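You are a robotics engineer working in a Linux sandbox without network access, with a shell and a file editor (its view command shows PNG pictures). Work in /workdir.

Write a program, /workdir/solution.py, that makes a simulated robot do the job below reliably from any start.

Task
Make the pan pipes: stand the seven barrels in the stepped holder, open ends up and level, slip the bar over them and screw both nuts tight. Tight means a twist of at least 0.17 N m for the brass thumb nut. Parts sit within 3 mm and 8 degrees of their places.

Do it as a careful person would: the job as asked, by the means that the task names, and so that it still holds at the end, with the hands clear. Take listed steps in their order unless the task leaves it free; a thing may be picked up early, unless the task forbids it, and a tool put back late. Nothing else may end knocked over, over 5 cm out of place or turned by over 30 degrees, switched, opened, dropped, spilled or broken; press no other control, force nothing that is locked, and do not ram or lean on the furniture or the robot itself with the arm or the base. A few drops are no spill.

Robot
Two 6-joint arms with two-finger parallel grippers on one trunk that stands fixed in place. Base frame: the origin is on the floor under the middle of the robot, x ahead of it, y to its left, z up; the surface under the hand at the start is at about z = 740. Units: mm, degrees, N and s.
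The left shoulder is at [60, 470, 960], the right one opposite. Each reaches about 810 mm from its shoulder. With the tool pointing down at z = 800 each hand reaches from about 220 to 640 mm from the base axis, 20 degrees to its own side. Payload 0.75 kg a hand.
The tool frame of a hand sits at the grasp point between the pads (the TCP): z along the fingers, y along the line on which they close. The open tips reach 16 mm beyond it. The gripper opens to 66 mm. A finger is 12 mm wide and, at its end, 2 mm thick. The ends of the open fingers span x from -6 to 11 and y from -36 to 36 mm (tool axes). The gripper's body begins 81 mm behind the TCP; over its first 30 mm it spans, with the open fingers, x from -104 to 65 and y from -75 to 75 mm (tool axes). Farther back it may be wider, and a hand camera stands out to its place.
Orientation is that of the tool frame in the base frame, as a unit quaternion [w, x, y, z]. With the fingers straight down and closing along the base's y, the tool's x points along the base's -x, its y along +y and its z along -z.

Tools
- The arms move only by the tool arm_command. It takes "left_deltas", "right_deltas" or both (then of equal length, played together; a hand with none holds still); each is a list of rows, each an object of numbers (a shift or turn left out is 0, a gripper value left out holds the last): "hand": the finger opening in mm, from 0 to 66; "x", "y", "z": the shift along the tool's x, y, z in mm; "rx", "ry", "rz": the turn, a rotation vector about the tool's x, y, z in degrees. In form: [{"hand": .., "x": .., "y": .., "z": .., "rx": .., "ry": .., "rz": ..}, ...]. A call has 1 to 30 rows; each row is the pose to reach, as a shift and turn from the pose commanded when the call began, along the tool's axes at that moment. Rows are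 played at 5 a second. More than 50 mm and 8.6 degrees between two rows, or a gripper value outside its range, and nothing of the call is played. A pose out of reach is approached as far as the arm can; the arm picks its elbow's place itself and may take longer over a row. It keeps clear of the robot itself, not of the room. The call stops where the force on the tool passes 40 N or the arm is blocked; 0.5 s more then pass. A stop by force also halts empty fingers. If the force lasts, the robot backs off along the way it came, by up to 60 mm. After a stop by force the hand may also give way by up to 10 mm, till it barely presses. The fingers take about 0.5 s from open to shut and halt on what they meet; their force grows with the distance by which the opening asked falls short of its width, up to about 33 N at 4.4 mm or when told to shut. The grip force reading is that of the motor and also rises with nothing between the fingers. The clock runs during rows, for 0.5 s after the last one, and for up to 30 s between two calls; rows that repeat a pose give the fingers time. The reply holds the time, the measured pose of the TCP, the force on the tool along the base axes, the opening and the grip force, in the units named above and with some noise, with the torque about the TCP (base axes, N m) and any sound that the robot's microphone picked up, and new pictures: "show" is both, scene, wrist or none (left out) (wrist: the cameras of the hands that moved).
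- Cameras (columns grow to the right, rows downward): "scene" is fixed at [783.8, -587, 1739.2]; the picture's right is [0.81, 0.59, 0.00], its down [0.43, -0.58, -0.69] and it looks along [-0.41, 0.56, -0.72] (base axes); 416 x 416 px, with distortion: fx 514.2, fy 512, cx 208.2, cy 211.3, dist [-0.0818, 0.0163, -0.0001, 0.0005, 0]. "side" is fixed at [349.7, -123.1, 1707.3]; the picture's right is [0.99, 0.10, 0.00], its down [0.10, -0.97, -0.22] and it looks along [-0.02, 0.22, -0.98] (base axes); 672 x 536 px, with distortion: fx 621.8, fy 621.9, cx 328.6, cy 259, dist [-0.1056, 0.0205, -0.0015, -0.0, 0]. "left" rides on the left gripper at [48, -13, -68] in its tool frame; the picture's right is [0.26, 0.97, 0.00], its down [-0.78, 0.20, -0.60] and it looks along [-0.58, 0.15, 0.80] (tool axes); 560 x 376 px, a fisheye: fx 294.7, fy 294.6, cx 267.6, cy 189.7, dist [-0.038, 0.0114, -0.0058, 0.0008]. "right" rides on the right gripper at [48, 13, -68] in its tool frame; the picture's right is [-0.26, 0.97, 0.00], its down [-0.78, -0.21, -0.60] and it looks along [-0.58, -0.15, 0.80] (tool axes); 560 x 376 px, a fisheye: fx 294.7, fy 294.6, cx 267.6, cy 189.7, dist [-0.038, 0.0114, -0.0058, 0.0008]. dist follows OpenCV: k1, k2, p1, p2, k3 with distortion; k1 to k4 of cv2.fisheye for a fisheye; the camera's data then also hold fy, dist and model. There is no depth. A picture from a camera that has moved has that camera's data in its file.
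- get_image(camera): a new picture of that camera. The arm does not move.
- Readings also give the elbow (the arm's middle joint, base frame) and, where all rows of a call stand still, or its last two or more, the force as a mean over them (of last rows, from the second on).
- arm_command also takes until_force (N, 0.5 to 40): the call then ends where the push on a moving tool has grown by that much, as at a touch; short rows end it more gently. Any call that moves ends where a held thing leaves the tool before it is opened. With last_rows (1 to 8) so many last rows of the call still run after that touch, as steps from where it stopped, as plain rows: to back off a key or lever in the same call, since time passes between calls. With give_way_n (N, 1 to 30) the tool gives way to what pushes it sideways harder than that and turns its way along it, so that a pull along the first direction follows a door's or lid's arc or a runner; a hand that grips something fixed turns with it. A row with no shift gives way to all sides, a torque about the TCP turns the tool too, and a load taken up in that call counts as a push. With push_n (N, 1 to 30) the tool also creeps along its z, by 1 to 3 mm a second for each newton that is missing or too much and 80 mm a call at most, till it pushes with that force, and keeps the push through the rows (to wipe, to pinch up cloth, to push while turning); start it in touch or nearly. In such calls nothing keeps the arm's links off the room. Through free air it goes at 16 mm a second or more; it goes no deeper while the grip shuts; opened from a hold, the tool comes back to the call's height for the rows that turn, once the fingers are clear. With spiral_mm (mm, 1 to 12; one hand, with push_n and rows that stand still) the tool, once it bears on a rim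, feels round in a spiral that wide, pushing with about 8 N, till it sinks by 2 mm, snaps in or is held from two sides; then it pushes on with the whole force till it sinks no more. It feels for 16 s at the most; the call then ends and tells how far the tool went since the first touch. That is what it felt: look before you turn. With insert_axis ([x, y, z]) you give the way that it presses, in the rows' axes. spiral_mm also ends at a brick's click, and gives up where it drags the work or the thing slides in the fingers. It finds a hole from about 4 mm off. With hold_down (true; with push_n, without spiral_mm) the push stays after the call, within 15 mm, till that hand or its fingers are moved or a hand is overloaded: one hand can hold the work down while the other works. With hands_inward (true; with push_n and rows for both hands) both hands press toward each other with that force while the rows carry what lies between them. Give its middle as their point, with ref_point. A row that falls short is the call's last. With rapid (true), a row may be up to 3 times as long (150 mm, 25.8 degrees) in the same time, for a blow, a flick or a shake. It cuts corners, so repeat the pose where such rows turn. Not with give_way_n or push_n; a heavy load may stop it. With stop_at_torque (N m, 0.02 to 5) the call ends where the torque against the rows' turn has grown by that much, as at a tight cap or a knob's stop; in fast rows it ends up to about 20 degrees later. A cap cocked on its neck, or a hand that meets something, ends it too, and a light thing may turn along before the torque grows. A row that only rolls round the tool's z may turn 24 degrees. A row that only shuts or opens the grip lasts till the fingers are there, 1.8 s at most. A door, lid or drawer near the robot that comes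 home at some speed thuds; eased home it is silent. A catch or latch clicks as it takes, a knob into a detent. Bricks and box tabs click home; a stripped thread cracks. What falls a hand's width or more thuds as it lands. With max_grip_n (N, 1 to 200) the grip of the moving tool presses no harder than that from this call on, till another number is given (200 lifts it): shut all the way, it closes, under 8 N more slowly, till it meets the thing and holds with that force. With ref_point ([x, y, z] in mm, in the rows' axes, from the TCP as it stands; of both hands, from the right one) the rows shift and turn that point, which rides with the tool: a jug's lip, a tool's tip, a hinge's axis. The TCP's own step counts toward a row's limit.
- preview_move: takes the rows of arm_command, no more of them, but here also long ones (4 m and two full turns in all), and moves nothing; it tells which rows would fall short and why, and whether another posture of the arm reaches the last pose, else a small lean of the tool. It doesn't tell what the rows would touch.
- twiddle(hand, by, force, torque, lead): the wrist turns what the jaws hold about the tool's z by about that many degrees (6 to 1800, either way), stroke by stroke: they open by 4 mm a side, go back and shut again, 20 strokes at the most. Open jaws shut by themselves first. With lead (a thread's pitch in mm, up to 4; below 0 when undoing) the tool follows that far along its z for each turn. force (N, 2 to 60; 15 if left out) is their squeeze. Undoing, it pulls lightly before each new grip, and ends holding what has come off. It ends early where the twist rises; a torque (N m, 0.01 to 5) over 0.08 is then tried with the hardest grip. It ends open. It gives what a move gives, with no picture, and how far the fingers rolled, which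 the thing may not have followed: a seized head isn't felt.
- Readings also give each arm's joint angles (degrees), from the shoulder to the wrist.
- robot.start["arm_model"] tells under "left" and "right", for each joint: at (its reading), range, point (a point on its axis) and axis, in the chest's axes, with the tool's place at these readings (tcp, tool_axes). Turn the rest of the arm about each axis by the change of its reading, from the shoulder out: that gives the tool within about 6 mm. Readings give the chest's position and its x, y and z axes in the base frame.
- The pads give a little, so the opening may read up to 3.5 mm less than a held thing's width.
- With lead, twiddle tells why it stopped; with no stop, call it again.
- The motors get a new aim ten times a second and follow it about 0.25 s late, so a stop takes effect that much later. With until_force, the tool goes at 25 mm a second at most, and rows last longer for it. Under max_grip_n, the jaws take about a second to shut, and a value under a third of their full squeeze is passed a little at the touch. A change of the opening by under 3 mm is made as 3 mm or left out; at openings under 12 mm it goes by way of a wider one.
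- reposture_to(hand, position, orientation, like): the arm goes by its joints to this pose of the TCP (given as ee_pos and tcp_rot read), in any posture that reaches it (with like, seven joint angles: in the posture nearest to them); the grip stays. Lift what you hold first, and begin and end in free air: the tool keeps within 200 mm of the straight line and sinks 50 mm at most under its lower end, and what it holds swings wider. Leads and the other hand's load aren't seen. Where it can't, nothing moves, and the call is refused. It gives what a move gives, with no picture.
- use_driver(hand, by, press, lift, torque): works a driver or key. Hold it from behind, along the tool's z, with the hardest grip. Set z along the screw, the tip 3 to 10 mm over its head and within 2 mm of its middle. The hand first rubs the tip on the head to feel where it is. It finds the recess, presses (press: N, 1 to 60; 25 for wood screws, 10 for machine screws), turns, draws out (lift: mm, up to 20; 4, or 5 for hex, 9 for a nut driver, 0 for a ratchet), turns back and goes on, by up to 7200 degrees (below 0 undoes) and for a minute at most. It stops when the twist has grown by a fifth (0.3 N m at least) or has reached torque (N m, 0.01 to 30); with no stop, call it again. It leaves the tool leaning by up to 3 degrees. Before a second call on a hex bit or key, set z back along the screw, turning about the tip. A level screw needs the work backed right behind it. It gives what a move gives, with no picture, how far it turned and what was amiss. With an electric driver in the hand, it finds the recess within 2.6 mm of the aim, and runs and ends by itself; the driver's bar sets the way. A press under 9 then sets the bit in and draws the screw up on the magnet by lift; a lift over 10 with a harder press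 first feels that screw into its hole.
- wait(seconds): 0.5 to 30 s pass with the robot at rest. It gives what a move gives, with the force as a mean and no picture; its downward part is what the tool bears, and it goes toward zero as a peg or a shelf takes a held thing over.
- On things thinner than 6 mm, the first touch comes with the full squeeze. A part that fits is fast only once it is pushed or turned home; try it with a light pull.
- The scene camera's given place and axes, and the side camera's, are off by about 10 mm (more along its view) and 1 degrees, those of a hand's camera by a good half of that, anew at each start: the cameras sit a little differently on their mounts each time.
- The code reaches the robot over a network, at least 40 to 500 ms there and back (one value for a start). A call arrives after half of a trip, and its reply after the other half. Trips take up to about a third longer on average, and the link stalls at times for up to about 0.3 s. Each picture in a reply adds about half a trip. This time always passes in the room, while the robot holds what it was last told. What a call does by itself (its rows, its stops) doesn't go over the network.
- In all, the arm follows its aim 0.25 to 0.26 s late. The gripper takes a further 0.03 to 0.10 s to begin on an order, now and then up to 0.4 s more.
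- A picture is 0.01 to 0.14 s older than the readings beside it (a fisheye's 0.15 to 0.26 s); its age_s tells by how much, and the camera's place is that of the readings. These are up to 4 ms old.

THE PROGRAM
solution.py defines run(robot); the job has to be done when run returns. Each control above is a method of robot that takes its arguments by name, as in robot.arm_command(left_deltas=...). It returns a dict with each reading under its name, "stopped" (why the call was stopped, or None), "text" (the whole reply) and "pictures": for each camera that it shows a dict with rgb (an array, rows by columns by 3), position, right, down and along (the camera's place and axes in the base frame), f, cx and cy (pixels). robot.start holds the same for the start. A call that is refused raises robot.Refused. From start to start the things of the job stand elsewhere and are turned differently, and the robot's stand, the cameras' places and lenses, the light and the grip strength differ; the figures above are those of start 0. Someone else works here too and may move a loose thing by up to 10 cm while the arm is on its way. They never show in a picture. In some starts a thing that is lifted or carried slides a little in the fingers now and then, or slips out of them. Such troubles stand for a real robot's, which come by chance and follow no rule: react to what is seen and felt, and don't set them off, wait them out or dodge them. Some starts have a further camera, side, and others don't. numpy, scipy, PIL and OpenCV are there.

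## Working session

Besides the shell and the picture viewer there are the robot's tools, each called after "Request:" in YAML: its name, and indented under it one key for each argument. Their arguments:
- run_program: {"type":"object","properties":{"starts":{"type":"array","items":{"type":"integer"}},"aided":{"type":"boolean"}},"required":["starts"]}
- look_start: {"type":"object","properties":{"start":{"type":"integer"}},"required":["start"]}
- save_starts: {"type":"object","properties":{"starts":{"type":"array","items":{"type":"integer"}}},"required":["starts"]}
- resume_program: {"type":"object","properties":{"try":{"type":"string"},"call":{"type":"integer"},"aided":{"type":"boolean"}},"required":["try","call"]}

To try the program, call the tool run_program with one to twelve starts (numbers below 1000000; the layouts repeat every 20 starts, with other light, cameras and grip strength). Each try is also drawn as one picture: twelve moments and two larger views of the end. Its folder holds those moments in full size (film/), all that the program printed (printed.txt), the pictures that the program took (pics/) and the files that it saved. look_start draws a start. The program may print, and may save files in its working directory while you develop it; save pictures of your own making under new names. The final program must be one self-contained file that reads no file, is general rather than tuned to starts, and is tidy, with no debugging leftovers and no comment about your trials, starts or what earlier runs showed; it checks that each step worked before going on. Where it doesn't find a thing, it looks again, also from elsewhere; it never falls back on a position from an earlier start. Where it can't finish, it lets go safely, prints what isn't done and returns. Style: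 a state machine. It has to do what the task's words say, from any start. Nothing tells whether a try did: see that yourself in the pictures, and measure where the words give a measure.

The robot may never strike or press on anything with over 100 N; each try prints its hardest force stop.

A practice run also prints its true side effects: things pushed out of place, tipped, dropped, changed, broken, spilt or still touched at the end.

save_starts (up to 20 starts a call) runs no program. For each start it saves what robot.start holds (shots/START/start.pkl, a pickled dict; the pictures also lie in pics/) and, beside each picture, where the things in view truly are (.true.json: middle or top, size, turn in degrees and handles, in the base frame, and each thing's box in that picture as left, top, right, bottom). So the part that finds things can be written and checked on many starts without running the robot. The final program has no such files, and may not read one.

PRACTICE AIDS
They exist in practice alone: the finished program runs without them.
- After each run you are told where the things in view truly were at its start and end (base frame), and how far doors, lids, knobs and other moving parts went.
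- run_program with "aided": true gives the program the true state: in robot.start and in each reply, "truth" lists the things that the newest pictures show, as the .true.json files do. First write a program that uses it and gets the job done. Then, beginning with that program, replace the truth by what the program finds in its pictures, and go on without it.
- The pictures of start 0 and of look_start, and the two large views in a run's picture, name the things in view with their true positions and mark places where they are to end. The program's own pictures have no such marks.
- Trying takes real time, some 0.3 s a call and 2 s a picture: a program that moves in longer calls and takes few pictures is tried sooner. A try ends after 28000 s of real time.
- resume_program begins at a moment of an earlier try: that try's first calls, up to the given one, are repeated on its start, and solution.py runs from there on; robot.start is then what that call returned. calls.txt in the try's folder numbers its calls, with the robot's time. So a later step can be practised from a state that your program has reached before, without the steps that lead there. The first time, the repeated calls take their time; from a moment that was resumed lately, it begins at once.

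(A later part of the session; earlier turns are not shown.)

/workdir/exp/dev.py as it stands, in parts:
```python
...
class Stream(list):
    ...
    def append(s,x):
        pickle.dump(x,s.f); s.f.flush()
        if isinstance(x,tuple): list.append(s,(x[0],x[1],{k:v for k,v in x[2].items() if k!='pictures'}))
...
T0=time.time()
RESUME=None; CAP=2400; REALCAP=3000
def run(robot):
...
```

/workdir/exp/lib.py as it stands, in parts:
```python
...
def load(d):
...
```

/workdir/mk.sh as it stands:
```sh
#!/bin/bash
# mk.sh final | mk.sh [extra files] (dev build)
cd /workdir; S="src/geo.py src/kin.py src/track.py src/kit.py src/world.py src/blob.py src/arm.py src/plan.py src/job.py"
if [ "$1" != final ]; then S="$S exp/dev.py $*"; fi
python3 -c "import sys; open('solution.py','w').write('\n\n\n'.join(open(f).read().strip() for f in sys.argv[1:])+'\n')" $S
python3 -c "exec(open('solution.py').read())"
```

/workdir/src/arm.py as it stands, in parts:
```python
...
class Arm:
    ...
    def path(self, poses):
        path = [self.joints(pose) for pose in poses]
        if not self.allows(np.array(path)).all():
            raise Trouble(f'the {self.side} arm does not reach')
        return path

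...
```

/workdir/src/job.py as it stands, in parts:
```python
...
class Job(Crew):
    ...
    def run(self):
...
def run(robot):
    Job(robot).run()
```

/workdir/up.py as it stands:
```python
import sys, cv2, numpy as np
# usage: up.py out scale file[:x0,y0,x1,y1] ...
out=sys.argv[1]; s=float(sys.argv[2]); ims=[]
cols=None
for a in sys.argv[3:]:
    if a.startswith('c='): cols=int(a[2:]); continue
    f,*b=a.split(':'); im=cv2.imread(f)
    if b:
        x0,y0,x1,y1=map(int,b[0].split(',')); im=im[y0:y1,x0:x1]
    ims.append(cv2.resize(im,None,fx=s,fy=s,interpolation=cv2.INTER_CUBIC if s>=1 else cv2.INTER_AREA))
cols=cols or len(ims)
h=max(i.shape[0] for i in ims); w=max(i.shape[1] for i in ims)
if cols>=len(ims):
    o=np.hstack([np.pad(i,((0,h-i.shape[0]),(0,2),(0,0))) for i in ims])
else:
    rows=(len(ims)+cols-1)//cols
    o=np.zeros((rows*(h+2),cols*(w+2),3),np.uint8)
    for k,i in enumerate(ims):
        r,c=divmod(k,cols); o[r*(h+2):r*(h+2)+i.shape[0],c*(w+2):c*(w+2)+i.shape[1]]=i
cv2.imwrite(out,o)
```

Request:
run_program:
  starts: [120,143,164,187,215,230]

```text
start 120: the program ran to its end; ended at 2034 s after 708 calls; force stops 0; side effects: none; picture: runs/031_start120/film.png
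truly, at the start (base frame, mm): red felt pen barrel middle [458.0, 255.0, 806.0], turned -90.0 degrees; orange felt pen barrel middle [398.0, -95.0, 800.0], turned -90.0 degrees; yellow felt pen barrel middle [458.0, -65.0, 794.0], turned -90.0 degrees; green felt pen barrel middle [458.0, 315.0, 792.0], turned -90.0 degrees; blue felt pen barrel middle [338.0, 225.0, 788.0], turned -90.0 degrees; purple felt pen barrel middle [398.0, 285.0, 784.0], turned -90.0 degrees; pink felt pen barrel middle [458.0, -125.0, 780.0], turned -90.0 degrees; slotted brown bar middle [348.0, 75.0, 763.0], turned -90.0 degrees; brass thumb nut middle [492.0, 296.0, 758.0], turned 108.0 degrees; brass thumb nut middle [305.0, -178.0, 753.0], turned 2.0 degrees; stepped pipe holder middle [443.0, 95.0, 806.0], turned -90.0 degrees; pan pipes kit board middle [398.0, 95.0, 758.0], turned -90.0 degrees
truly, at the end (base frame, mm): red felt pen barrel middle [444.0, 146.0, 814.0], turned -45.0 degrees; orange felt pen barrel middle [443.0, 129.0, 820.0], turned -122.0 degrees; yellow felt pen barrel middle [444.0, 112.0, 826.0], turned -136.0 degrees; green felt pen barrel middle [443.0, 95.0, 828.0], turned -60.0 degrees; blue felt pen barrel middle [443.0, 78.0, 832.0], turned 15.0 degrees; purple felt pen barrel middle [443.0, 61.0, 836.0], turned -105.0 degrees; pink felt pen barrel middle [443.0, 44.0, 840.0], turned -136.0 degrees; slotted brown bar middle [443.0, 94.0, 846.0], turned -91.0 degrees; brass thumb nut middle [443.0, 183.0, 857.0], turned 97.0 degrees; brass thumb nut middle [443.0, 7.0, 857.0], turned -106.0 degrees; orange t-shirt middle [694.0, -394.0, 776.0], its own corners (two of the hem, then the upper outer ends) [[698.0, -473.0, 745.0], [690.0, -401.0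, 745.0], [792.0, -345.0, 745.0], [617.0, -449.0, 745.0]], the middle of its top edge [717.0, -310.0, 749.0], 20% lying open
left nut: tight; 3 strokes met 0.18 N m, after 6.3 turns
right nut: tight; 3 strokes met 0.18 N m, after 6.3 turns
The pan pipes are made.

start 143: the program ran to its end; ended at 1603 s after 572 calls; force stops 0; side effects: none; picture: runs/031_start143/film.png
truly, at the start (base frame, mm): red felt pen barrel middle [408.0, 205.0, 806.0], turned -90.0 degrees; orange felt pen barrel middle [348.0, -145.0, 800.0], turned -90.0 degrees; yellow felt pen barrel middle [408.0, -115.0, 794.0], turned -90.0 degrees; green felt pen barrel middle [408.0, 265.0, 792.0], turned -90.0 degrees; blue felt pen barrel middle [288.0, 175.0, 788.0], turned -90.0 degrees; purple felt pen barrel middle [348.0, 235.0, 784.0], turned -90.0 degrees; pink felt pen barrel middle [408.0, -175.0, 780.0], turned -90.0 degrees; slotted brown bar middle [298.0, 25.0, 763.0], turned -90.0 degrees; brass thumb nut middle [300.0, 236.0, 758.0], turned -54.0 degrees; brass thumb nut middle [285.0, -249.0, 747.0], turned 85.0 degrees; stepped pipe holder middle [393.0, 45.0, 806.0], turned -90.0 degrees; pan pipes kit board middle [348.0, 45.0, 758.0], turned -90.0 degrees
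truly, at the end (base frame, mm): red felt pen barrel middle [393.0, 95.0, 814.0], turned -59.0 degrees; orange felt pen barrel middle [393.0, 78.0, 820.0], turned -178.0 degrees; yellow felt pen barrel middle [393.0, 61.0, 826.0], turned -164.0 degrees; green felt pen barrel middle [393.0, 44.0, 828.0], turned -60.0 degrees; blue felt pen barrel middle [393.0, 27.0, 832.0], turned 90.0 degrees; purple felt pen barrel middle [393.0, 10.0, 836.0], turned -76.0 degrees; pink felt pen barrel middle [393.0, -7.0, 840.0], turned -121.0 degrees; slotted brown bar middle [393.0, 44.0, 846.0], turned -90.0 degrees; brass thumb nut middle [393.0, 133.0, 857.0], turned -48.0 degrees; brass thumb nut middle [393.0, -43.0, 857.0], turned -124.0 degrees; orange t-shirt middle [644.0, -444.0, 776.0], its own corners (two of the hem, then the upper outer ends) [[648.0, -523.0, 745.0], [640.0, -451.0, 745.0], [742.0, -395.0, 745.0], [567.0, -499.0, 745.0]], the middle of its top edge [667.0, -360.0, 749.0], 20% lying open; white washing tub middle [653.0, -447.0, 780.0], turned 0.0 degrees
left nut: it is not where it should be
left nut: tight; 3 strokes met 0.18 N m, after 6.2 turns
right nut: tight; 3 strokes met 0.18 N m, after 6.3 turns
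The pan pipes are made.

start 164: the program ran to its end; ended at 1797 s after 671 calls; force stops 0; side effects: none; picture: runs/031_start164/film.png
truly, at the start (base frame, mm): red felt pen barrel middle [458.0, 305.0, 806.0], turned -90.0 degrees; orange felt pen barrel middle [398.0, -45.0, 800.0], turned -90.0 degrees; yellow felt pen barrel middle [458.0, -15.0, 794.0], turned -90.0 degrees; green felt pen barrel middle [458.0, 365.0, 792.0], turned -90.0 degrees; blue felt pen barrel middle [338.0, 275.0, 788.0], turned -90.0 degrees; purple felt pen barrel middle [398.0, 335.0, 784.0], turned -90.0 degrees; pink felt pen barrel middle [458.0, -75.0, 780.0], turned -90.0 degrees; slotted brown bar middle [348.0, 125.0, 763.0], turned -90.0 degrees; brass thumb nut middle [328.0, 345.0, 758.0], turned 90.0 degrees; brass thumb nut middle [378.0, -152.0, 747.0], turned -64.0 degrees; stepped pipe holder middle [443.0, 145.0, 806.0], turned -90.0 degrees; pan pipes kit board middle [398.0, 145.0, 758.0], turned -90.0 degrees
truly, at the end (base frame, mm): red felt pen barrel middle [443.0, 196.0, 814.0], turned 15.0 degrees; orange felt pen barrel middle [443.0, 179.0, 820.0], turned 116.0 degrees; yellow felt pen barrel middle [443.0, 162.0, 826.0], turned 45.0 degrees; green felt pen barrel middle [443.0, 145.0, 828.0], turned 100.0 degrees; blue felt pen barrel middle [443.0, 128.0, 832.0], turned 165.0 degrees; purple felt pen barrel middle [443.0, 111.0, 836.0], turned -165.0 degrees; pink felt pen barrel middle [443.0, 94.0, 840.0], turned -105.0 degrees; slotted brown bar middle [444.0, 145.0, 846.0], turned -90.0 degrees; brass thumb nut middle [444.0, 233.0, 857.0], turned 121.0 degrees; brass thumb nut middle [443.0, 57.0, 857.0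], turned 33.0 degrees; stepped pipe holder middle [443.0, 145.0, 806.0], turned -90.0 degrees; pan pipes kit board middle [398.0, 145.0, 758.0], turned -90.0 degrees
left nut: it is not where it should be
left nut: tight; 3 strokes met 0.18 N m, after 6.7 turns
right nut: it did not go in
right nut: tight; 3 strokes met 0.18 N m, after 6.3 turns
The pan pipes are made.

start 187: the program ran to its end; ended at 1702 s after 575 calls; force stops 0; side effects: none; picture: runs/031_start187/film.png
truly, at the start (base frame, mm): red felt pen barrel middle [408.0, 205.0, 806.0], turned -90.0 degrees; orange felt pen barrel middle [348.0, -145.0, 800.0], turned -90.0 degrees; yellow felt pen barrel middle [408.0, -115.0, 794.0], turned -90.0 degrees; green felt pen barrel middle [408.0, 265.0, 792.0], turned -90.0 degrees; blue felt pen barrel middle [288.0, 175.0, 788.0], turned -90.0 degrees; purple felt pen barrel middle [348.0, 235.0, 784.0], turned -90.0 degrees; pink felt pen barrel middle [408.0, -175.0, 780.0], turned -90.0 degrees; slotted brown bar middle [298.0, 25.0, 763.0], turned -90.0 degrees; brass thumb nut middle [278.0, 245.0, 758.0], turned 90.0 degrees; brass thumb nut middle [448.0, -211.0, 758.0], turned 171.0 degrees; stepped pipe holder middle [393.0, 45.0, 806.0], turned -90.0 degrees; pan pipes kit board middle [348.0, 45.0, 758.0], turned -90.0 degrees
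truly, at the end (base frame, mm): red felt pen barrel middle [393.0, 96.0, 814.0], turned -105.0 degrees; orange felt pen barrel middle [393.0, 79.0, 820.0], turned -119.0 degrees; yellow felt pen barrel middle [393.0, 62.0, 826.0], turned -149.0 degrees; green felt pen barrel middle [393.0, 45.0, 828.0], turned -75.0 degrees; blue felt pen barrel middle [393.0, 28.0, 832.0], turned 65.0 degrees; purple felt pen barrel middle [393.0, 11.0, 836.0], turned -75.0 degrees; pink felt pen barrel middle [393.0, -6.0, 840.0], turned -75.0 degrees; slotted brown bar middle [392.0, 44.0, 846.0], turned -90.0 degrees; brass thumb nut middle [393.0, 133.0, 857.0], turned 94.0 degrees; brass thumb nut middle [393.0, -43.0, 857.0], turned 99.0 degrees; orange t-shirt middle [644.0, -444.0, 776.0], its own corners (two of the hem, then the upper outer ends) [[648.0, -523.0, 745.0], [640.0, -451.0, 745.0], [742.0, -394.0, 745.0], [567.0, -499.0, 745.0]], the middle of its top edge [667.0, -360.0, 749.0], 20% lying open; white washing tub middle [653.0, -447.0, 780.0], turned 0.0 degrees
left nut: tight; 3 strokes met 0.18 N m, after 6.2 turns
right nut: tight; 3 strokes met 0.18 N m, after 6.2 turns
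The pan pipes are made.

start 215: the program ran to its end; ended at 1751 s after 687 calls; force stops 0; side effects: none; picture: runs/031_start215/film.png
truly, at the start (base frame, mm): red felt pen barrel middle [508.0, 205.0, 806.0], turned -90.0 degrees; orange felt pen barrel middle [448.0, -145.0, 800.0], turned -90.0 degrees; yellow felt pen barrel middle [508.0, -115.0, 794.0], turned -90.0 degrees; green felt pen barrel middle [508.0, 265.0, 792.0], turned -90.0 degrees; blue felt pen barrel middle [388.0, 175.0, 788.0], turned -90.0 degrees; purple felt pen barrel middle [448.0, 235.0, 784.0], turned -90.0 degrees; pink felt pen barrel middle [508.0, -175.0, 780.0], turned -90.0 degrees; slotted brown bar middle [398.0, 25.0, 763.0], turned -90.0 degrees; brass thumb nut middle [349.0, 187.0, 758.0], turned 13.0 degrees; brass thumb nut middle [435.0, -183.0, 758.0], turned 137.0 degrees; stepped pipe holder middle [493.0, 45.0, 806.0], turned -90.0 degrees; pan pipes kit board middle [448.0, 45.0, 758.0], turned -90.0 degrees
truly, at the end (base frame, mm): red felt pen barrel middle [493.0, 96.0, 814.0], turned 15.0 degrees; orange felt pen barrel middle [493.0, 78.0, 820.0], turned -135.0 degrees; yellow felt pen barrel middle [493.0, 62.0, 826.0], turned 1.0 degrees; green felt pen barrel middle [493.0, 45.0, 828.0], turned -59.0 degrees; blue felt pen barrel middle [493.0, 28.0, 832.0], turned -105.0 degrees; purple felt pen barrel middle [493.0, 10.0, 836.0], turned -15.0 degrees; pink felt pen barrel middle [493.0, -6.0, 840.0], turned -105.0 degrees; slotted brown bar middle [493.0, 45.0, 846.0], turned -90.0 degrees; brass thumb nut middle [493.0, 133.0, 857.0], turned 17.0 degrees; brass thumb nut middle [493.0, -43.0, 857.0], turned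 52.0 degrees
left nut: tight; 3 strokes met 0.18 N m, after 6.2 turns
right nut: tight; 3 strokes met 0.18 N m, after 6.3 turns
The pan pipes are made.

start 230: the program ran to its end; ended at 1606 s after 558 calls; force stops 0; side effects: none; picture: runs/031_start230/film.png
truly, at the start (base frame, mm): red felt pen barrel middle [408.0, 255.0, 806.0], turned -90.0 degrees; orange felt pen barrel middle [348.0, -95.0, 800.0], turned -90.0 degrees; yellow felt pen barrel middle [408.0, -65.0, 794.0], turned -90.0 degrees; green felt pen barrel middle [408.0, 315.0, 792.0], turned -90.0 degrees; blue felt pen barrel middle [288.0, 225.0, 788.0], turned -90.0 degrees; purple felt pen barrel middle [348.0, 285.0, 784.0], turned -90.0 degrees; pink felt pen barrel middle [408.0, -125.0, 780.0], turned -90.0 degrees; slotted brown bar middle [298.0, 75.0, 763.0], turned -90.0 degrees; brass thumb nut middle [270.0, 288.0, 758.0], turned 119.0 degrees; brass thumb nut middle [497.0, -123.0, 747.0], turned -67.0 degrees; stepped pipe holder middle [393.0, 95.0, 806.0], turned -90.0 degrees; pan pipes kit board middle [348.0, 95.0, 758.0], turned -90.0 degrees
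truly, at the end (base frame, mm): red felt pen barrel middle [393.0, 146.0, 814.0], turned -89.0 degrees; orange felt pen barrel middle [393.0, 129.0, 820.0], turned -105.0 degrees; yellow felt pen barrel middle [393.0, 112.0, 826.0], turned -135.0 degrees; green felt pen barrel middle [393.0, 95.0, 828.0], turned -61.0 degrees; blue felt pen barrel middle [393.0, 78.0, 832.0], turned 116.0 degrees; purple felt pen barrel middle [393.0, 61.0, 836.0], turned -105.0 degrees; pink felt pen barrel middle [393.0, 44.0, 840.0], turned -135.0 degrees; slotted brown bar middle [393.0, 95.0, 846.0], turned -91.0 degrees; brass thumb nut middle [393.0, 183.0, 857.0], turned 110.0 degrees; brass thumb nut middle [393.0, 7.0, 857.0], turned -61.0 degrees; orange t-shirt middle [644.0, -394.0, 776.0], its own corners (two of the hem, then the upper outer ends) [[648.0, -473.0, 745.0], [640.0, -401.0, 745.0], [742.0, -344.0, 745.0], [567.0, -449.0, 745.0]], the middle of its top edge [667.0, -310.0, 749.0], 20% lying open; white washing tub middle [653.0, -397.0, 780.0], turned 0.0 degrees
left nut: tight; 3 strokes met 0.18 N m, after 6.2 turns
right nut: tight; 3 strokes met 0.18 N m, after 6.2 turns
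The pan pipes are made.
```

```bash
cd /workdir && cp solution.py old/final_031.py && ls runs/031_start164/film | tail -4 && f=""; for s in 120 143 164 187 215 230; do f="$f runs/031_start$s/pics/$(ls runs/031_start$s/pics | grep 'left.png\|right.png' | sort -t_ -k1,1n | tail -1)"; done; echo $f; python3 up.py v/a.png 0.8 $f c=3
```

```text
08_1021s.png
09_1194s.png
10_1481s.png
11_1797s.png
runs/031_start120/pics/766_left.png runs/031_start143/pics/624_right.png runs/031_start164/pics/722_left.png runs/031_start187/pics/625_right.png runs/031_start215/pics/740_right.png runs/031_start230/pics/610_left.png
```

View /workdir/runs/031_start164/film.png

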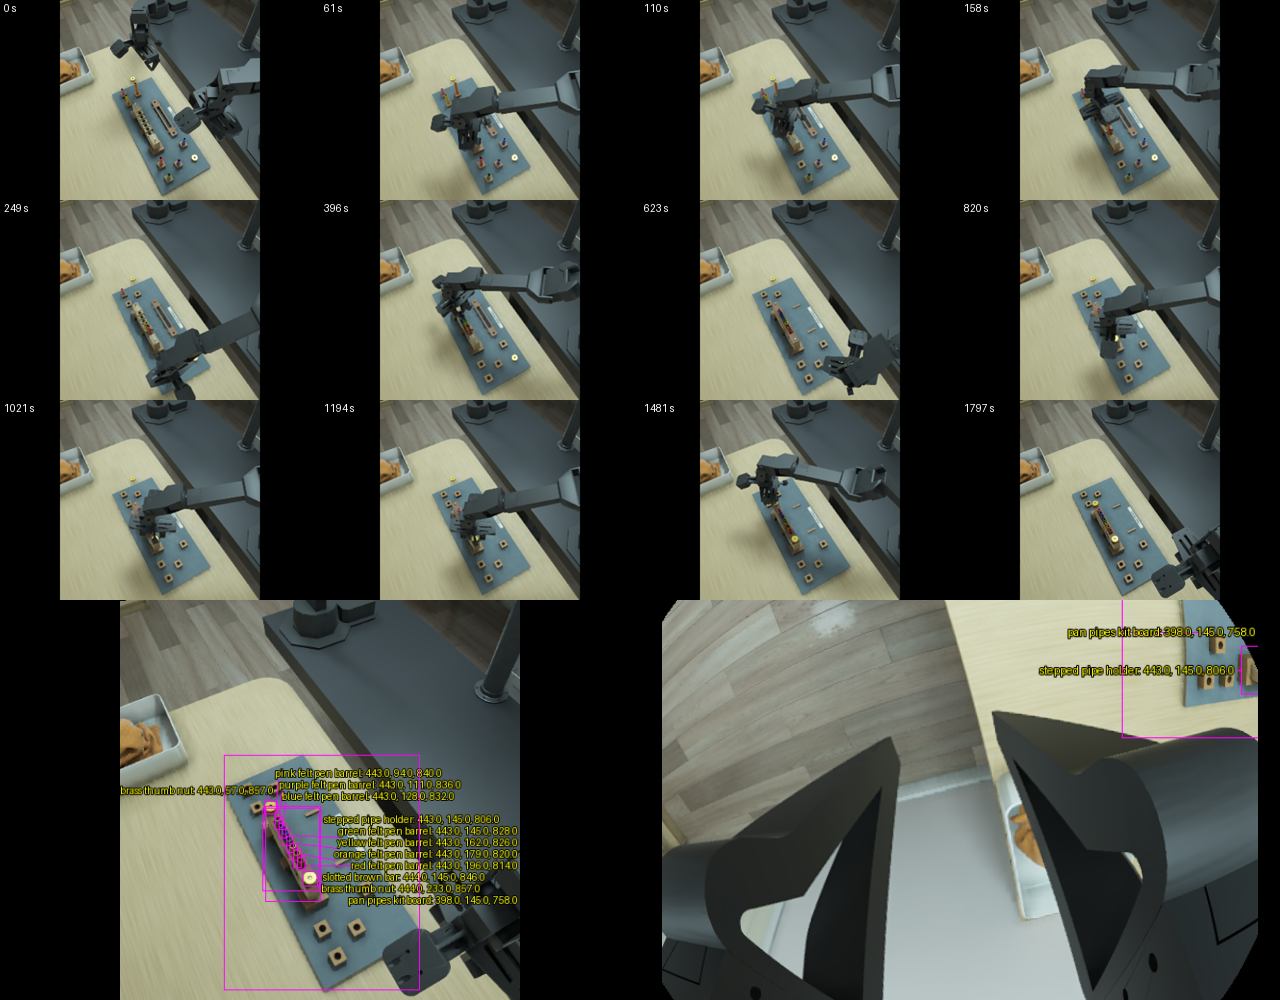

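```bash
cd /workdir && cat > tmp/endview.py <<'EOF'
import sys,glob,json,os,subprocess,numpy as np,re
# for each run: the latest wrist picture that looks best at the barrels' tops
B={0:(398,95),9:(398,95),11:(398,95),1:(398,45),6:(398,45),13:(398,45),14:(398,45),2:(448,45),12:(448,45),15:(448,45),3:(348,45),5:(348,45),7:(348,45),17:(348,45),4:(398,145),8:(398,145),19:(398,145),10:(348,95),16:(348,95),18:(348,95)}
out=[]
for r in sys.argv[1:]:
    b=B[int(r.split('start')[1])%20]; c=np.array([b[0]+45,b[1],869.]); fs=sorted(glob.glob(f'runs/{r}/pics/*_left.json')+glob.glob(f'runs/{r}/pics/*_right.json'),key=lambda f:int(os.path.basename(f).split('_')[0])); best=(-9,)
    for f in fs[len(fs)*35//100:]:
        d=json.load(open(f)); v=c-np.array(d['position']); dist=np.linalg.norm(v); v/=dist
        s=v@np.array(d['along'])-.3*(v@np.array(d['down']))-.6*v[2]-dist/1500
        if s>best[0]: best=(s,f[:-4]+'png')
    out.append(best[1])
print(out); subprocess.run(['python3','up.py','v/a.png','0.8',*out,'c=3'])
EOF
python3 tmp/endview.py 031_start{120,143,164,187,215,230}
```

```text
['runs/031_start120/pics/268_left.png', 'runs/031_start143/pics/210_left.png', 'runs/031_start164/pics/258_left.png', 'runs/031_start187/pics/278_left.png', 'runs/031_start215/pics/289_left.png', 'runs/031_start230/pics/197_left.png']
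```

View /workdir/v/a.png

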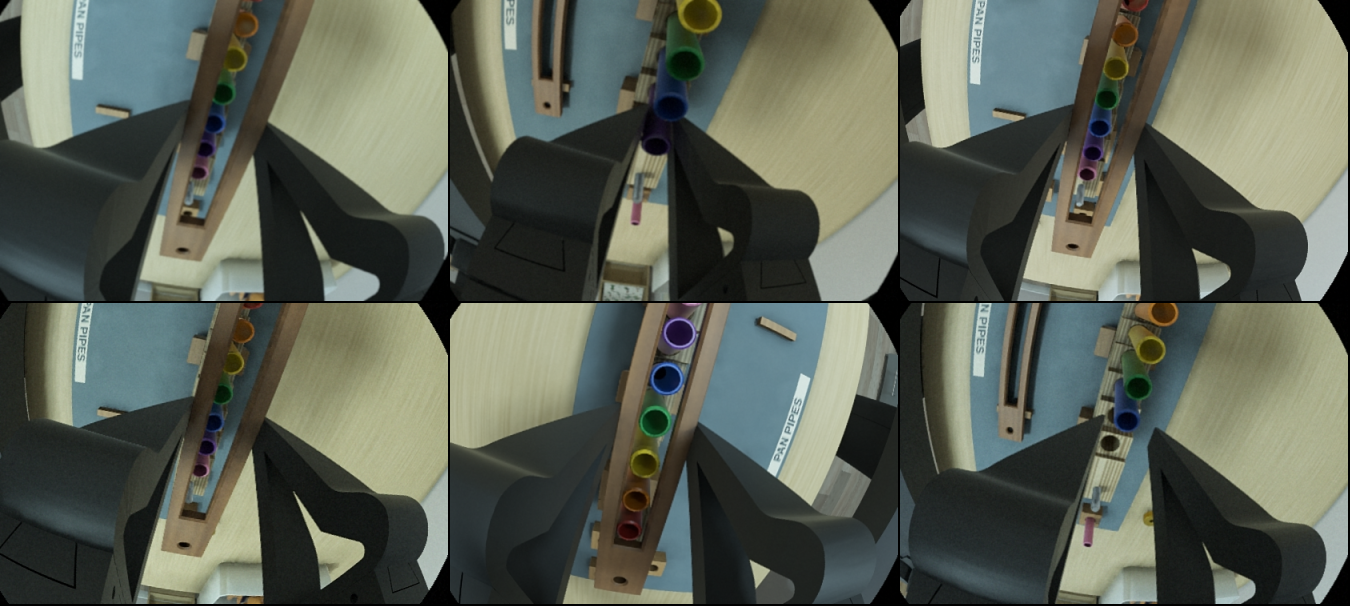

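Request:
run_program:
  starts: [241,262,285,308,329,359]

```text
start 241: the program ran to its end; ended at 1709 s after 600 calls; force stops 0; side effects: none; picture: runs/032_start241/film.png
truly, at the start (base frame, mm): red felt pen barrel middle [458.0, 205.0, 806.0], turned -90.0 degrees; orange felt pen barrel middle [398.0, -145.0, 800.0], turned -90.0 degrees; yellow felt pen barrel middle [458.0, -115.0, 794.0], turned -90.0 degrees; green felt pen barrel middle [458.0, 265.0, 792.0], turned -90.0 degrees; blue felt pen barrel middle [338.0, 175.0, 788.0], turned -90.0 degrees; purple felt pen barrel middle [398.0, 235.0, 784.0], turned -90.0 degrees; pink felt pen barrel middle [458.0, -175.0, 780.0], turned -90.0 degrees; slotted brown bar middle [348.0, 25.0, 763.0], turned -90.0 degrees; brass thumb nut middle [497.0, 234.0, 758.0], turned -176.0 degrees; brass thumb nut middle [342.0, -214.0, 758.0], turned -142.0 degrees; stepped pipe holder middle [443.0, 45.0, 806.0], turned -90.0 degrees; pan pipes kit board middle [398.0, 45.0, 758.0], turned -90.0 degrees
truly, at the end (base frame, mm): red felt pen barrel middle [444.0, 95.0, 814.0], turned -15.0 degrees; orange felt pen barrel middle [443.0, 78.0, 820.0], turned -165.0 degrees; yellow felt pen barrel middle [443.0, 61.0, 826.0], turned -165.0 degrees; green felt pen barrel middle [443.0, 44.0, 828.0], turned -90.0 degrees; blue felt pen barrel middle [443.0, 27.0, 832.0], turned -75.0 degrees; purple felt pen barrel middle [443.0, 10.0, 836.0], turned -75.0 degrees; pink felt pen barrel middle [443.0, -7.0, 840.0], turned -110.0 degrees; slotted brown bar middle [443.0, 45.0, 846.0], turned -90.0 degrees; brass thumb nut middle [443.0, 133.0, 857.0], turned 78.0 degrees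; brass thumb nut middle [443.0, -43.0, 857.0], turned -50.0 degrees; orange t-shirt middle [694.0, -444.0, 776.0], its own corners (two of the hem, then the upper outer ends) [[698.0, -523.0, 745.0], [690.0, -451.0, 745.0], [792.0, -395.0, 745.0], [617.0, -499.0, 745.0]], the middle of its top edge [717.0, -360.0, 749.0], 20% lying open
left nut: tight; 3 strokes met 0.18 N m, after 6.2 turns
right nut: tight; 3 strokes met 0.18 N m, after 6.2 turns
The pan pipes are made.

start 262: the program ran to its end; ended at 2016 s after 705 calls; force stops 0; side effects: none; picture: runs/032_start262/film.png
truly, at the start (base frame, mm): red felt pen barrel middle [508.0, 205.0, 806.0], turned -90.0 degrees; orange felt pen barrel middle [448.0, -145.0, 800.0], turned -90.0 degrees; yellow felt pen barrel middle [508.0, -115.0, 794.0], turned -90.0 degrees; green felt pen barrel middle [508.0, 265.0, 792.0], turned -90.0 degrees; blue felt pen barrel middle [388.0, 175.0, 788.0], turned -90.0 degrees; purple felt pen barrel middle [448.0, 235.0, 784.0], turned -90.0 degrees; pink felt pen barrel middle [508.0, -175.0, 780.0], turned -90.0 degrees; slotted brown bar middle [398.0, 25.0, 763.0], turned -90.0 degrees; brass thumb nut middle [409.0, 233.0, 758.0], turned 81.0 degrees; brass thumb nut middle [502.0, -275.0, 747.0], turned 123.0 degrees; stepped pipe holder middle [493.0, 45.0, 806.0], turned -90.0 degrees; pan pipes kit board middle [448.0, 45.0, 758.0], turned -90.0 degrees
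truly, at the end (base frame, mm): red felt pen barrel middle [493.0, 96.0, 814.0], turned -5.0 degrees; orange felt pen barrel middle [493.0, 79.0, 820.0], turned -136.0 degrees; yellow felt pen barrel middle [493.0, 62.0, 826.0], turned -105.0 degrees; green felt pen barrel middle [493.0, 45.0, 828.0], turned -59.0 degrees; blue felt pen barrel middle [493.0, 28.0, 832.0], turned -91.0 degrees; purple felt pen barrel middle [493.0, 11.0, 836.0], turned -30.0 degrees; pink felt pen barrel middle [493.0, -6.0, 840.0], turned -120.0 degrees; slotted brown bar middle [493.0, 45.0, 846.0], turned -90.0 degrees; brass thumb nut middle [493.0, 133.0, 857.0], turned -58.0 degrees; brass thumb nut middle [493.0, -43.0, 857.0], turned -157.0 degrees
orange: it did not go in
orange: it did not go in
yellow: it is not in its seat
left nut: tight; 3 strokes met 0.18 N m, after 6.2 turns
right nut: tight; 3 strokes met 0.18 N m, after 6.3 turns
The pan pipes are made.

start 285: the program ran to its end; ended at 1693 s after 609 calls; force stops 0; side effects: none; picture: runs/032_start285/film.png
truly, at the start (base frame, mm): red felt pen barrel middle [408.0, 205.0, 806.0], turned -90.0 degrees; orange felt pen barrel middle [348.0, -145.0, 800.0], turned -90.0 degrees; yellow felt pen barrel middle [408.0, -115.0, 794.0], turned -90.0 degrees; green felt pen barrel middle [408.0, 265.0, 792.0], turned -90.0 degrees; blue felt pen barrel middle [288.0, 175.0, 788.0], turned -90.0 degrees; purple felt pen barrel middle [348.0, 235.0, 784.0], turned -90.0 degrees; pink felt pen barrel middle [408.0, -175.0, 780.0], turned -90.0 degrees; slotted brown bar middle [298.0, 25.0, 763.0], turned -90.0 degrees; brass thumb nut middle [291.0, 245.0, 758.0], turned -12.0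 degrees; brass thumb nut middle [308.0, -203.0, 758.0], turned 36.0 degrees; stepped pipe holder middle [393.0, 45.0, 806.0], turned -90.0 degrees; pan pipes kit board middle [348.0, 45.0, 758.0], turned -90.0 degrees
truly, at the end (base frame, mm): red felt pen barrel middle [394.0, 95.0, 814.0], turned -104.0 degrees; orange felt pen barrel middle [393.0, 78.0, 820.0], turned -165.0 degrees; yellow felt pen barrel middle [393.0, 61.0, 826.0], turned 45.0 degrees; green felt pen barrel middle [393.0, 44.0, 828.0], turned -74.0 degrees; blue felt pen barrel middle [393.0, 28.0, 832.0], turned 87.0 degrees; purple felt pen barrel middle [393.0, 11.0, 836.0], turned -123.0 degrees; pink felt pen barrel middle [392.0, -6.0, 840.0], turned -136.0 degrees; slotted brown bar middle [393.0, 44.0, 846.0], turned -90.0 degrees; brass thumb nut middle [393.0, -43.0, 857.0], turned 142.0 degrees; brass thumb nut middle [393.0, 133.0, 857.0], turned 177.0 degrees; orange t-shirt middle [644.0, -444.0, 776.0], its own corners (two of the hem, then the upper outer ends) [[648.0, -523.0, 745.0], [640.0, -451.0, 745.0], [742.0, -395.0, 745.0], [567.0, -499.0, 745.0]], the middle of its top edge [667.0, -360.0, 749.0], 20% lying open; white washing tub middle [653.0, -447.0, 780.0], turned 0.0 degrees
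bar: it did not go in
left nut: tight; 3 strokes met 0.18 N m, after 6.3 turns
right nut: tight; 3 strokes met 0.18 N m, after 6.3 turns
The pan pipes are made.

start 308: the program ran to its end; ended at 1765 s after 627 calls; force stops 0; side effects: none; picture: runs/032_start308/film.png
truly, at the start (base frame, mm): red felt pen barrel middle [458.0, 305.0, 806.0], turned -90.0 degrees; orange felt pen barrel middle [398.0, -45.0, 800.0], turned -90.0 degrees; yellow felt pen barrel middle [458.0, -15.0, 794.0], turned -90.0 degrees; green felt pen barrel middle [458.0, 365.0, 792.0], turned -90.0 degrees; blue felt pen barrel middle [338.0, 275.0, 788.0], turned -90.0 degrees; purple felt pen barrel middle [398.0, 335.0, 784.0], turned -90.0 degrees; pink felt pen barrel middle [458.0, -75.0, 780.0], turned -90.0 degrees; slotted brown bar middle [348.0, 125.0, 763.0], turned -90.0 degrees; brass thumb nut middle [322.0, 325.0, 758.0], turned -87.0 degrees; brass thumb nut middle [363.0, -84.0, 758.0], turned -2.0 degrees; stepped pipe holder middle [443.0, 145.0, 806.0], turned -90.0 degrees; pan pipes kit board middle [398.0, 145.0, 758.0], turned -90.0 degrees
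truly, at the end (base frame, mm): red felt pen barrel middle [443.0, 196.0, 814.0], turned 62.0 degrees; orange felt pen barrel middle [443.0, 179.0, 820.0], turned 60.0 degrees; yellow felt pen barrel middle [443.0, 162.0, 826.0], turned 45.0 degrees; green felt pen barrel middle [443.0, 145.0, 828.0], turned 151.0 degrees; blue felt pen barrel middle [443.0, 128.0, 832.0], turned 45.0 degrees; purple felt pen barrel middle [443.0, 111.0, 836.0], turned 115.0 degrees; pink felt pen barrel middle [443.0, 94.0, 840.0], turned -135.0 degrees; slotted brown bar middle [443.0, 145.0, 846.0], turned -90.0 degrees; brass thumb nut middle [443.0, 233.0, 857.0], turned -66.0 degrees; brass thumb nut middle [443.0, 57.0, 857.0], turned -74.0 degrees; stepped pipe holder middle [443.0, 145.0, 806.0], turned -90.0 degrees; pan pipes kit board middle [398.0, 145.0, 758.0], turned -90.0 degrees
left nut: tight; 3 strokes met 0.18 N m, after 6.6 turns
right nut: tight; 3 strokes met 0.18 N m, after 6.3 turns
The pan pipes are made.

start 329: the program ran to its end; ended at 2179 s after 839 calls; force stops 0; side effects: none; picture: runs/032_start329/film.png
truly, at the start (base frame, mm): red felt pen barrel middle [458.0, 255.0, 806.0], turned -90.0 degrees; orange felt pen barrel middle [398.0, -95.0, 800.0], turned -90.0 degrees; yellow felt pen barrel middle [458.0, -65.0, 794.0], turned -90.0 degrees; green felt pen barrel middle [458.0, 315.0, 792.0], turned -90.0 degrees; blue felt pen barrel middle [338.0, 225.0, 788.0], turned -90.0 degrees; purple felt pen barrel middle [398.0, 285.0, 784.0], turned -90.0 degrees; pink felt pen barrel middle [458.0, -125.0, 780.0], turned -90.0 degrees; slotted brown bar middle [348.0, 75.0, 763.0], turned -90.0 degrees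; brass thumb nut middle [290.0, 248.0, 758.0], turned -175.0 degrees; brass thumb nut middle [321.0, -154.0, 758.0], turned -110.0 degrees; stepped pipe holder middle [443.0, 95.0, 806.0], turned -90.0 degrees; pan pipes kit board middle [398.0, 95.0, 758.0], turned -90.0 degrees
truly, at the end (base frame, mm): red felt pen barrel middle [443.0, 146.0, 814.0], turned 104.0 degrees; orange felt pen barrel middle [443.0, 129.0, 820.0], turned -116.0 degrees; yellow felt pen barrel middle [443.0, 112.0, 826.0], turned -135.0 degrees; green felt pen barrel middle [443.0, 95.0, 828.0], turned -74.0 degrees; blue felt pen barrel middle [443.0, 78.0, 832.0], turned 77.0 degrees; purple felt pen barrel middle [443.0, 61.0, 836.0], turned -104.0 degrees; pink felt pen barrel middle [443.0, 44.0, 840.0], turned -131.0 degrees; slotted brown bar middle [444.0, 94.0, 846.0], turned -90.0 degrees; brass thumb nut middle [444.0, 183.0, 857.0], turned -143.0 degrees; brass thumb nut middle [443.0, 7.0, 857.0], turned 73.0 degrees; orange t-shirt middle [694.0, -394.0, 776.0], its own corners (two of the hem, then the upper outer ends) [[698.0, -473.0, 745.0], [690.0, -401.0, 745.0], [792.0, -345.0, 745.0], [617.0, -449.0, 745.0]], the middle of its top edge [717.0, -310.0, 749.0], 20% lying open
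bar: it did not go in
left nut: tight; 3 strokes met 0.18 N m, after 7.5 turns
right nut: tight; 3 strokes met 0.18 N m, after 6.6 turns
The pan pipes are made.

start 359: the program ran to its end; ended at 1669 s after 626 calls; force stops 0; side effects: none; picture: runs/032_start359/film.png
truly, at the start (base frame, mm): red felt pen barrel middle [458.0, 305.0, 806.0], turned -90.0 degrees; orange felt pen barrel middle [398.0, -45.0, 800.0], turned -90.0 degrees; yellow felt pen barrel middle [458.0, -15.0, 794.0], turned -90.0 degrees; green felt pen barrel middle [458.0, 365.0, 792.0], turned -90.0 degrees; blue felt pen barrel middle [338.0, 275.0, 788.0], turned -90.0 degrees; purple felt pen barrel middle [398.0, 335.0, 784.0], turned -90.0 degrees; pink felt pen barrel middle [458.0, -75.0, 780.0], turned -90.0 degrees; slotted brown bar middle [348.0, 125.0, 763.0], turned -90.0 degrees; brass thumb nut middle [328.0, 345.0, 758.0], turned 90.0 degrees; brass thumb nut middle [437.0, -137.0, 747.0], turned -165.0 degrees; stepped pipe holder middle [443.0, 145.0, 806.0], turned -90.0 degrees; pan pipes kit board middle [398.0, 145.0, 758.0], turned -90.0 degrees
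truly, at the end (base frame, mm): red felt pen barrel middle [443.0, 196.0, 814.0], turned 150.0 degrees; orange felt pen barrel middle [443.0, 179.0, 820.0], turned 63.0 degrees; yellow felt pen barrel middle [443.0, 162.0, 826.0], turned -135.0 degrees; green felt pen barrel middle [443.0, 146.0, 828.0], turned -14.0 degrees; blue felt pen barrel middle [443.0, 128.0, 832.0], turned 153.0 degrees; purple felt pen barrel middle [443.0, 112.0, 836.0], turned -78.0 degrees; pink felt pen barrel middle [443.0, 95.0, 840.0], turned -76.0 degrees; slotted brown bar middle [443.0, 145.0, 846.0], turned -90.0 degrees; brass thumb nut middle [443.0, 233.0, 857.0], turned 111.0 degrees; brass thumb nut middle [443.0, 57.0, 857.0], turned 95.0 degrees; stepped pipe holder middle [443.0, 145.0, 806.0], turned -90.0 degrees
bar: it did not go in
bar: it did not go in
left nut: tight; 3 strokes met 0.18 N m, after 6.2 turns
right nut: tight; 3 strokes met 0.18 N m, after 6.3 turns
The pan pipes are made.
```

```bash
cd /workdir && sed -i 's/CAP=2400; REALCAP=3000/CAP=2800; REALCAP=3300/' exp/dev.py && ./mk.sh && python3 tmp/endview.py 032_start{241,262,285,308,329,359}
```

```text
['runs/032_start241/pics/309_left.png', 'runs/032_start262/pics/336_left.png', 'runs/032_start285/pics/219_left.png', 'runs/032_start308/pics/228_left.png', 'runs/032_start329/pics/312_left.png', 'runs/032_start359/pics/307_left.png']
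```

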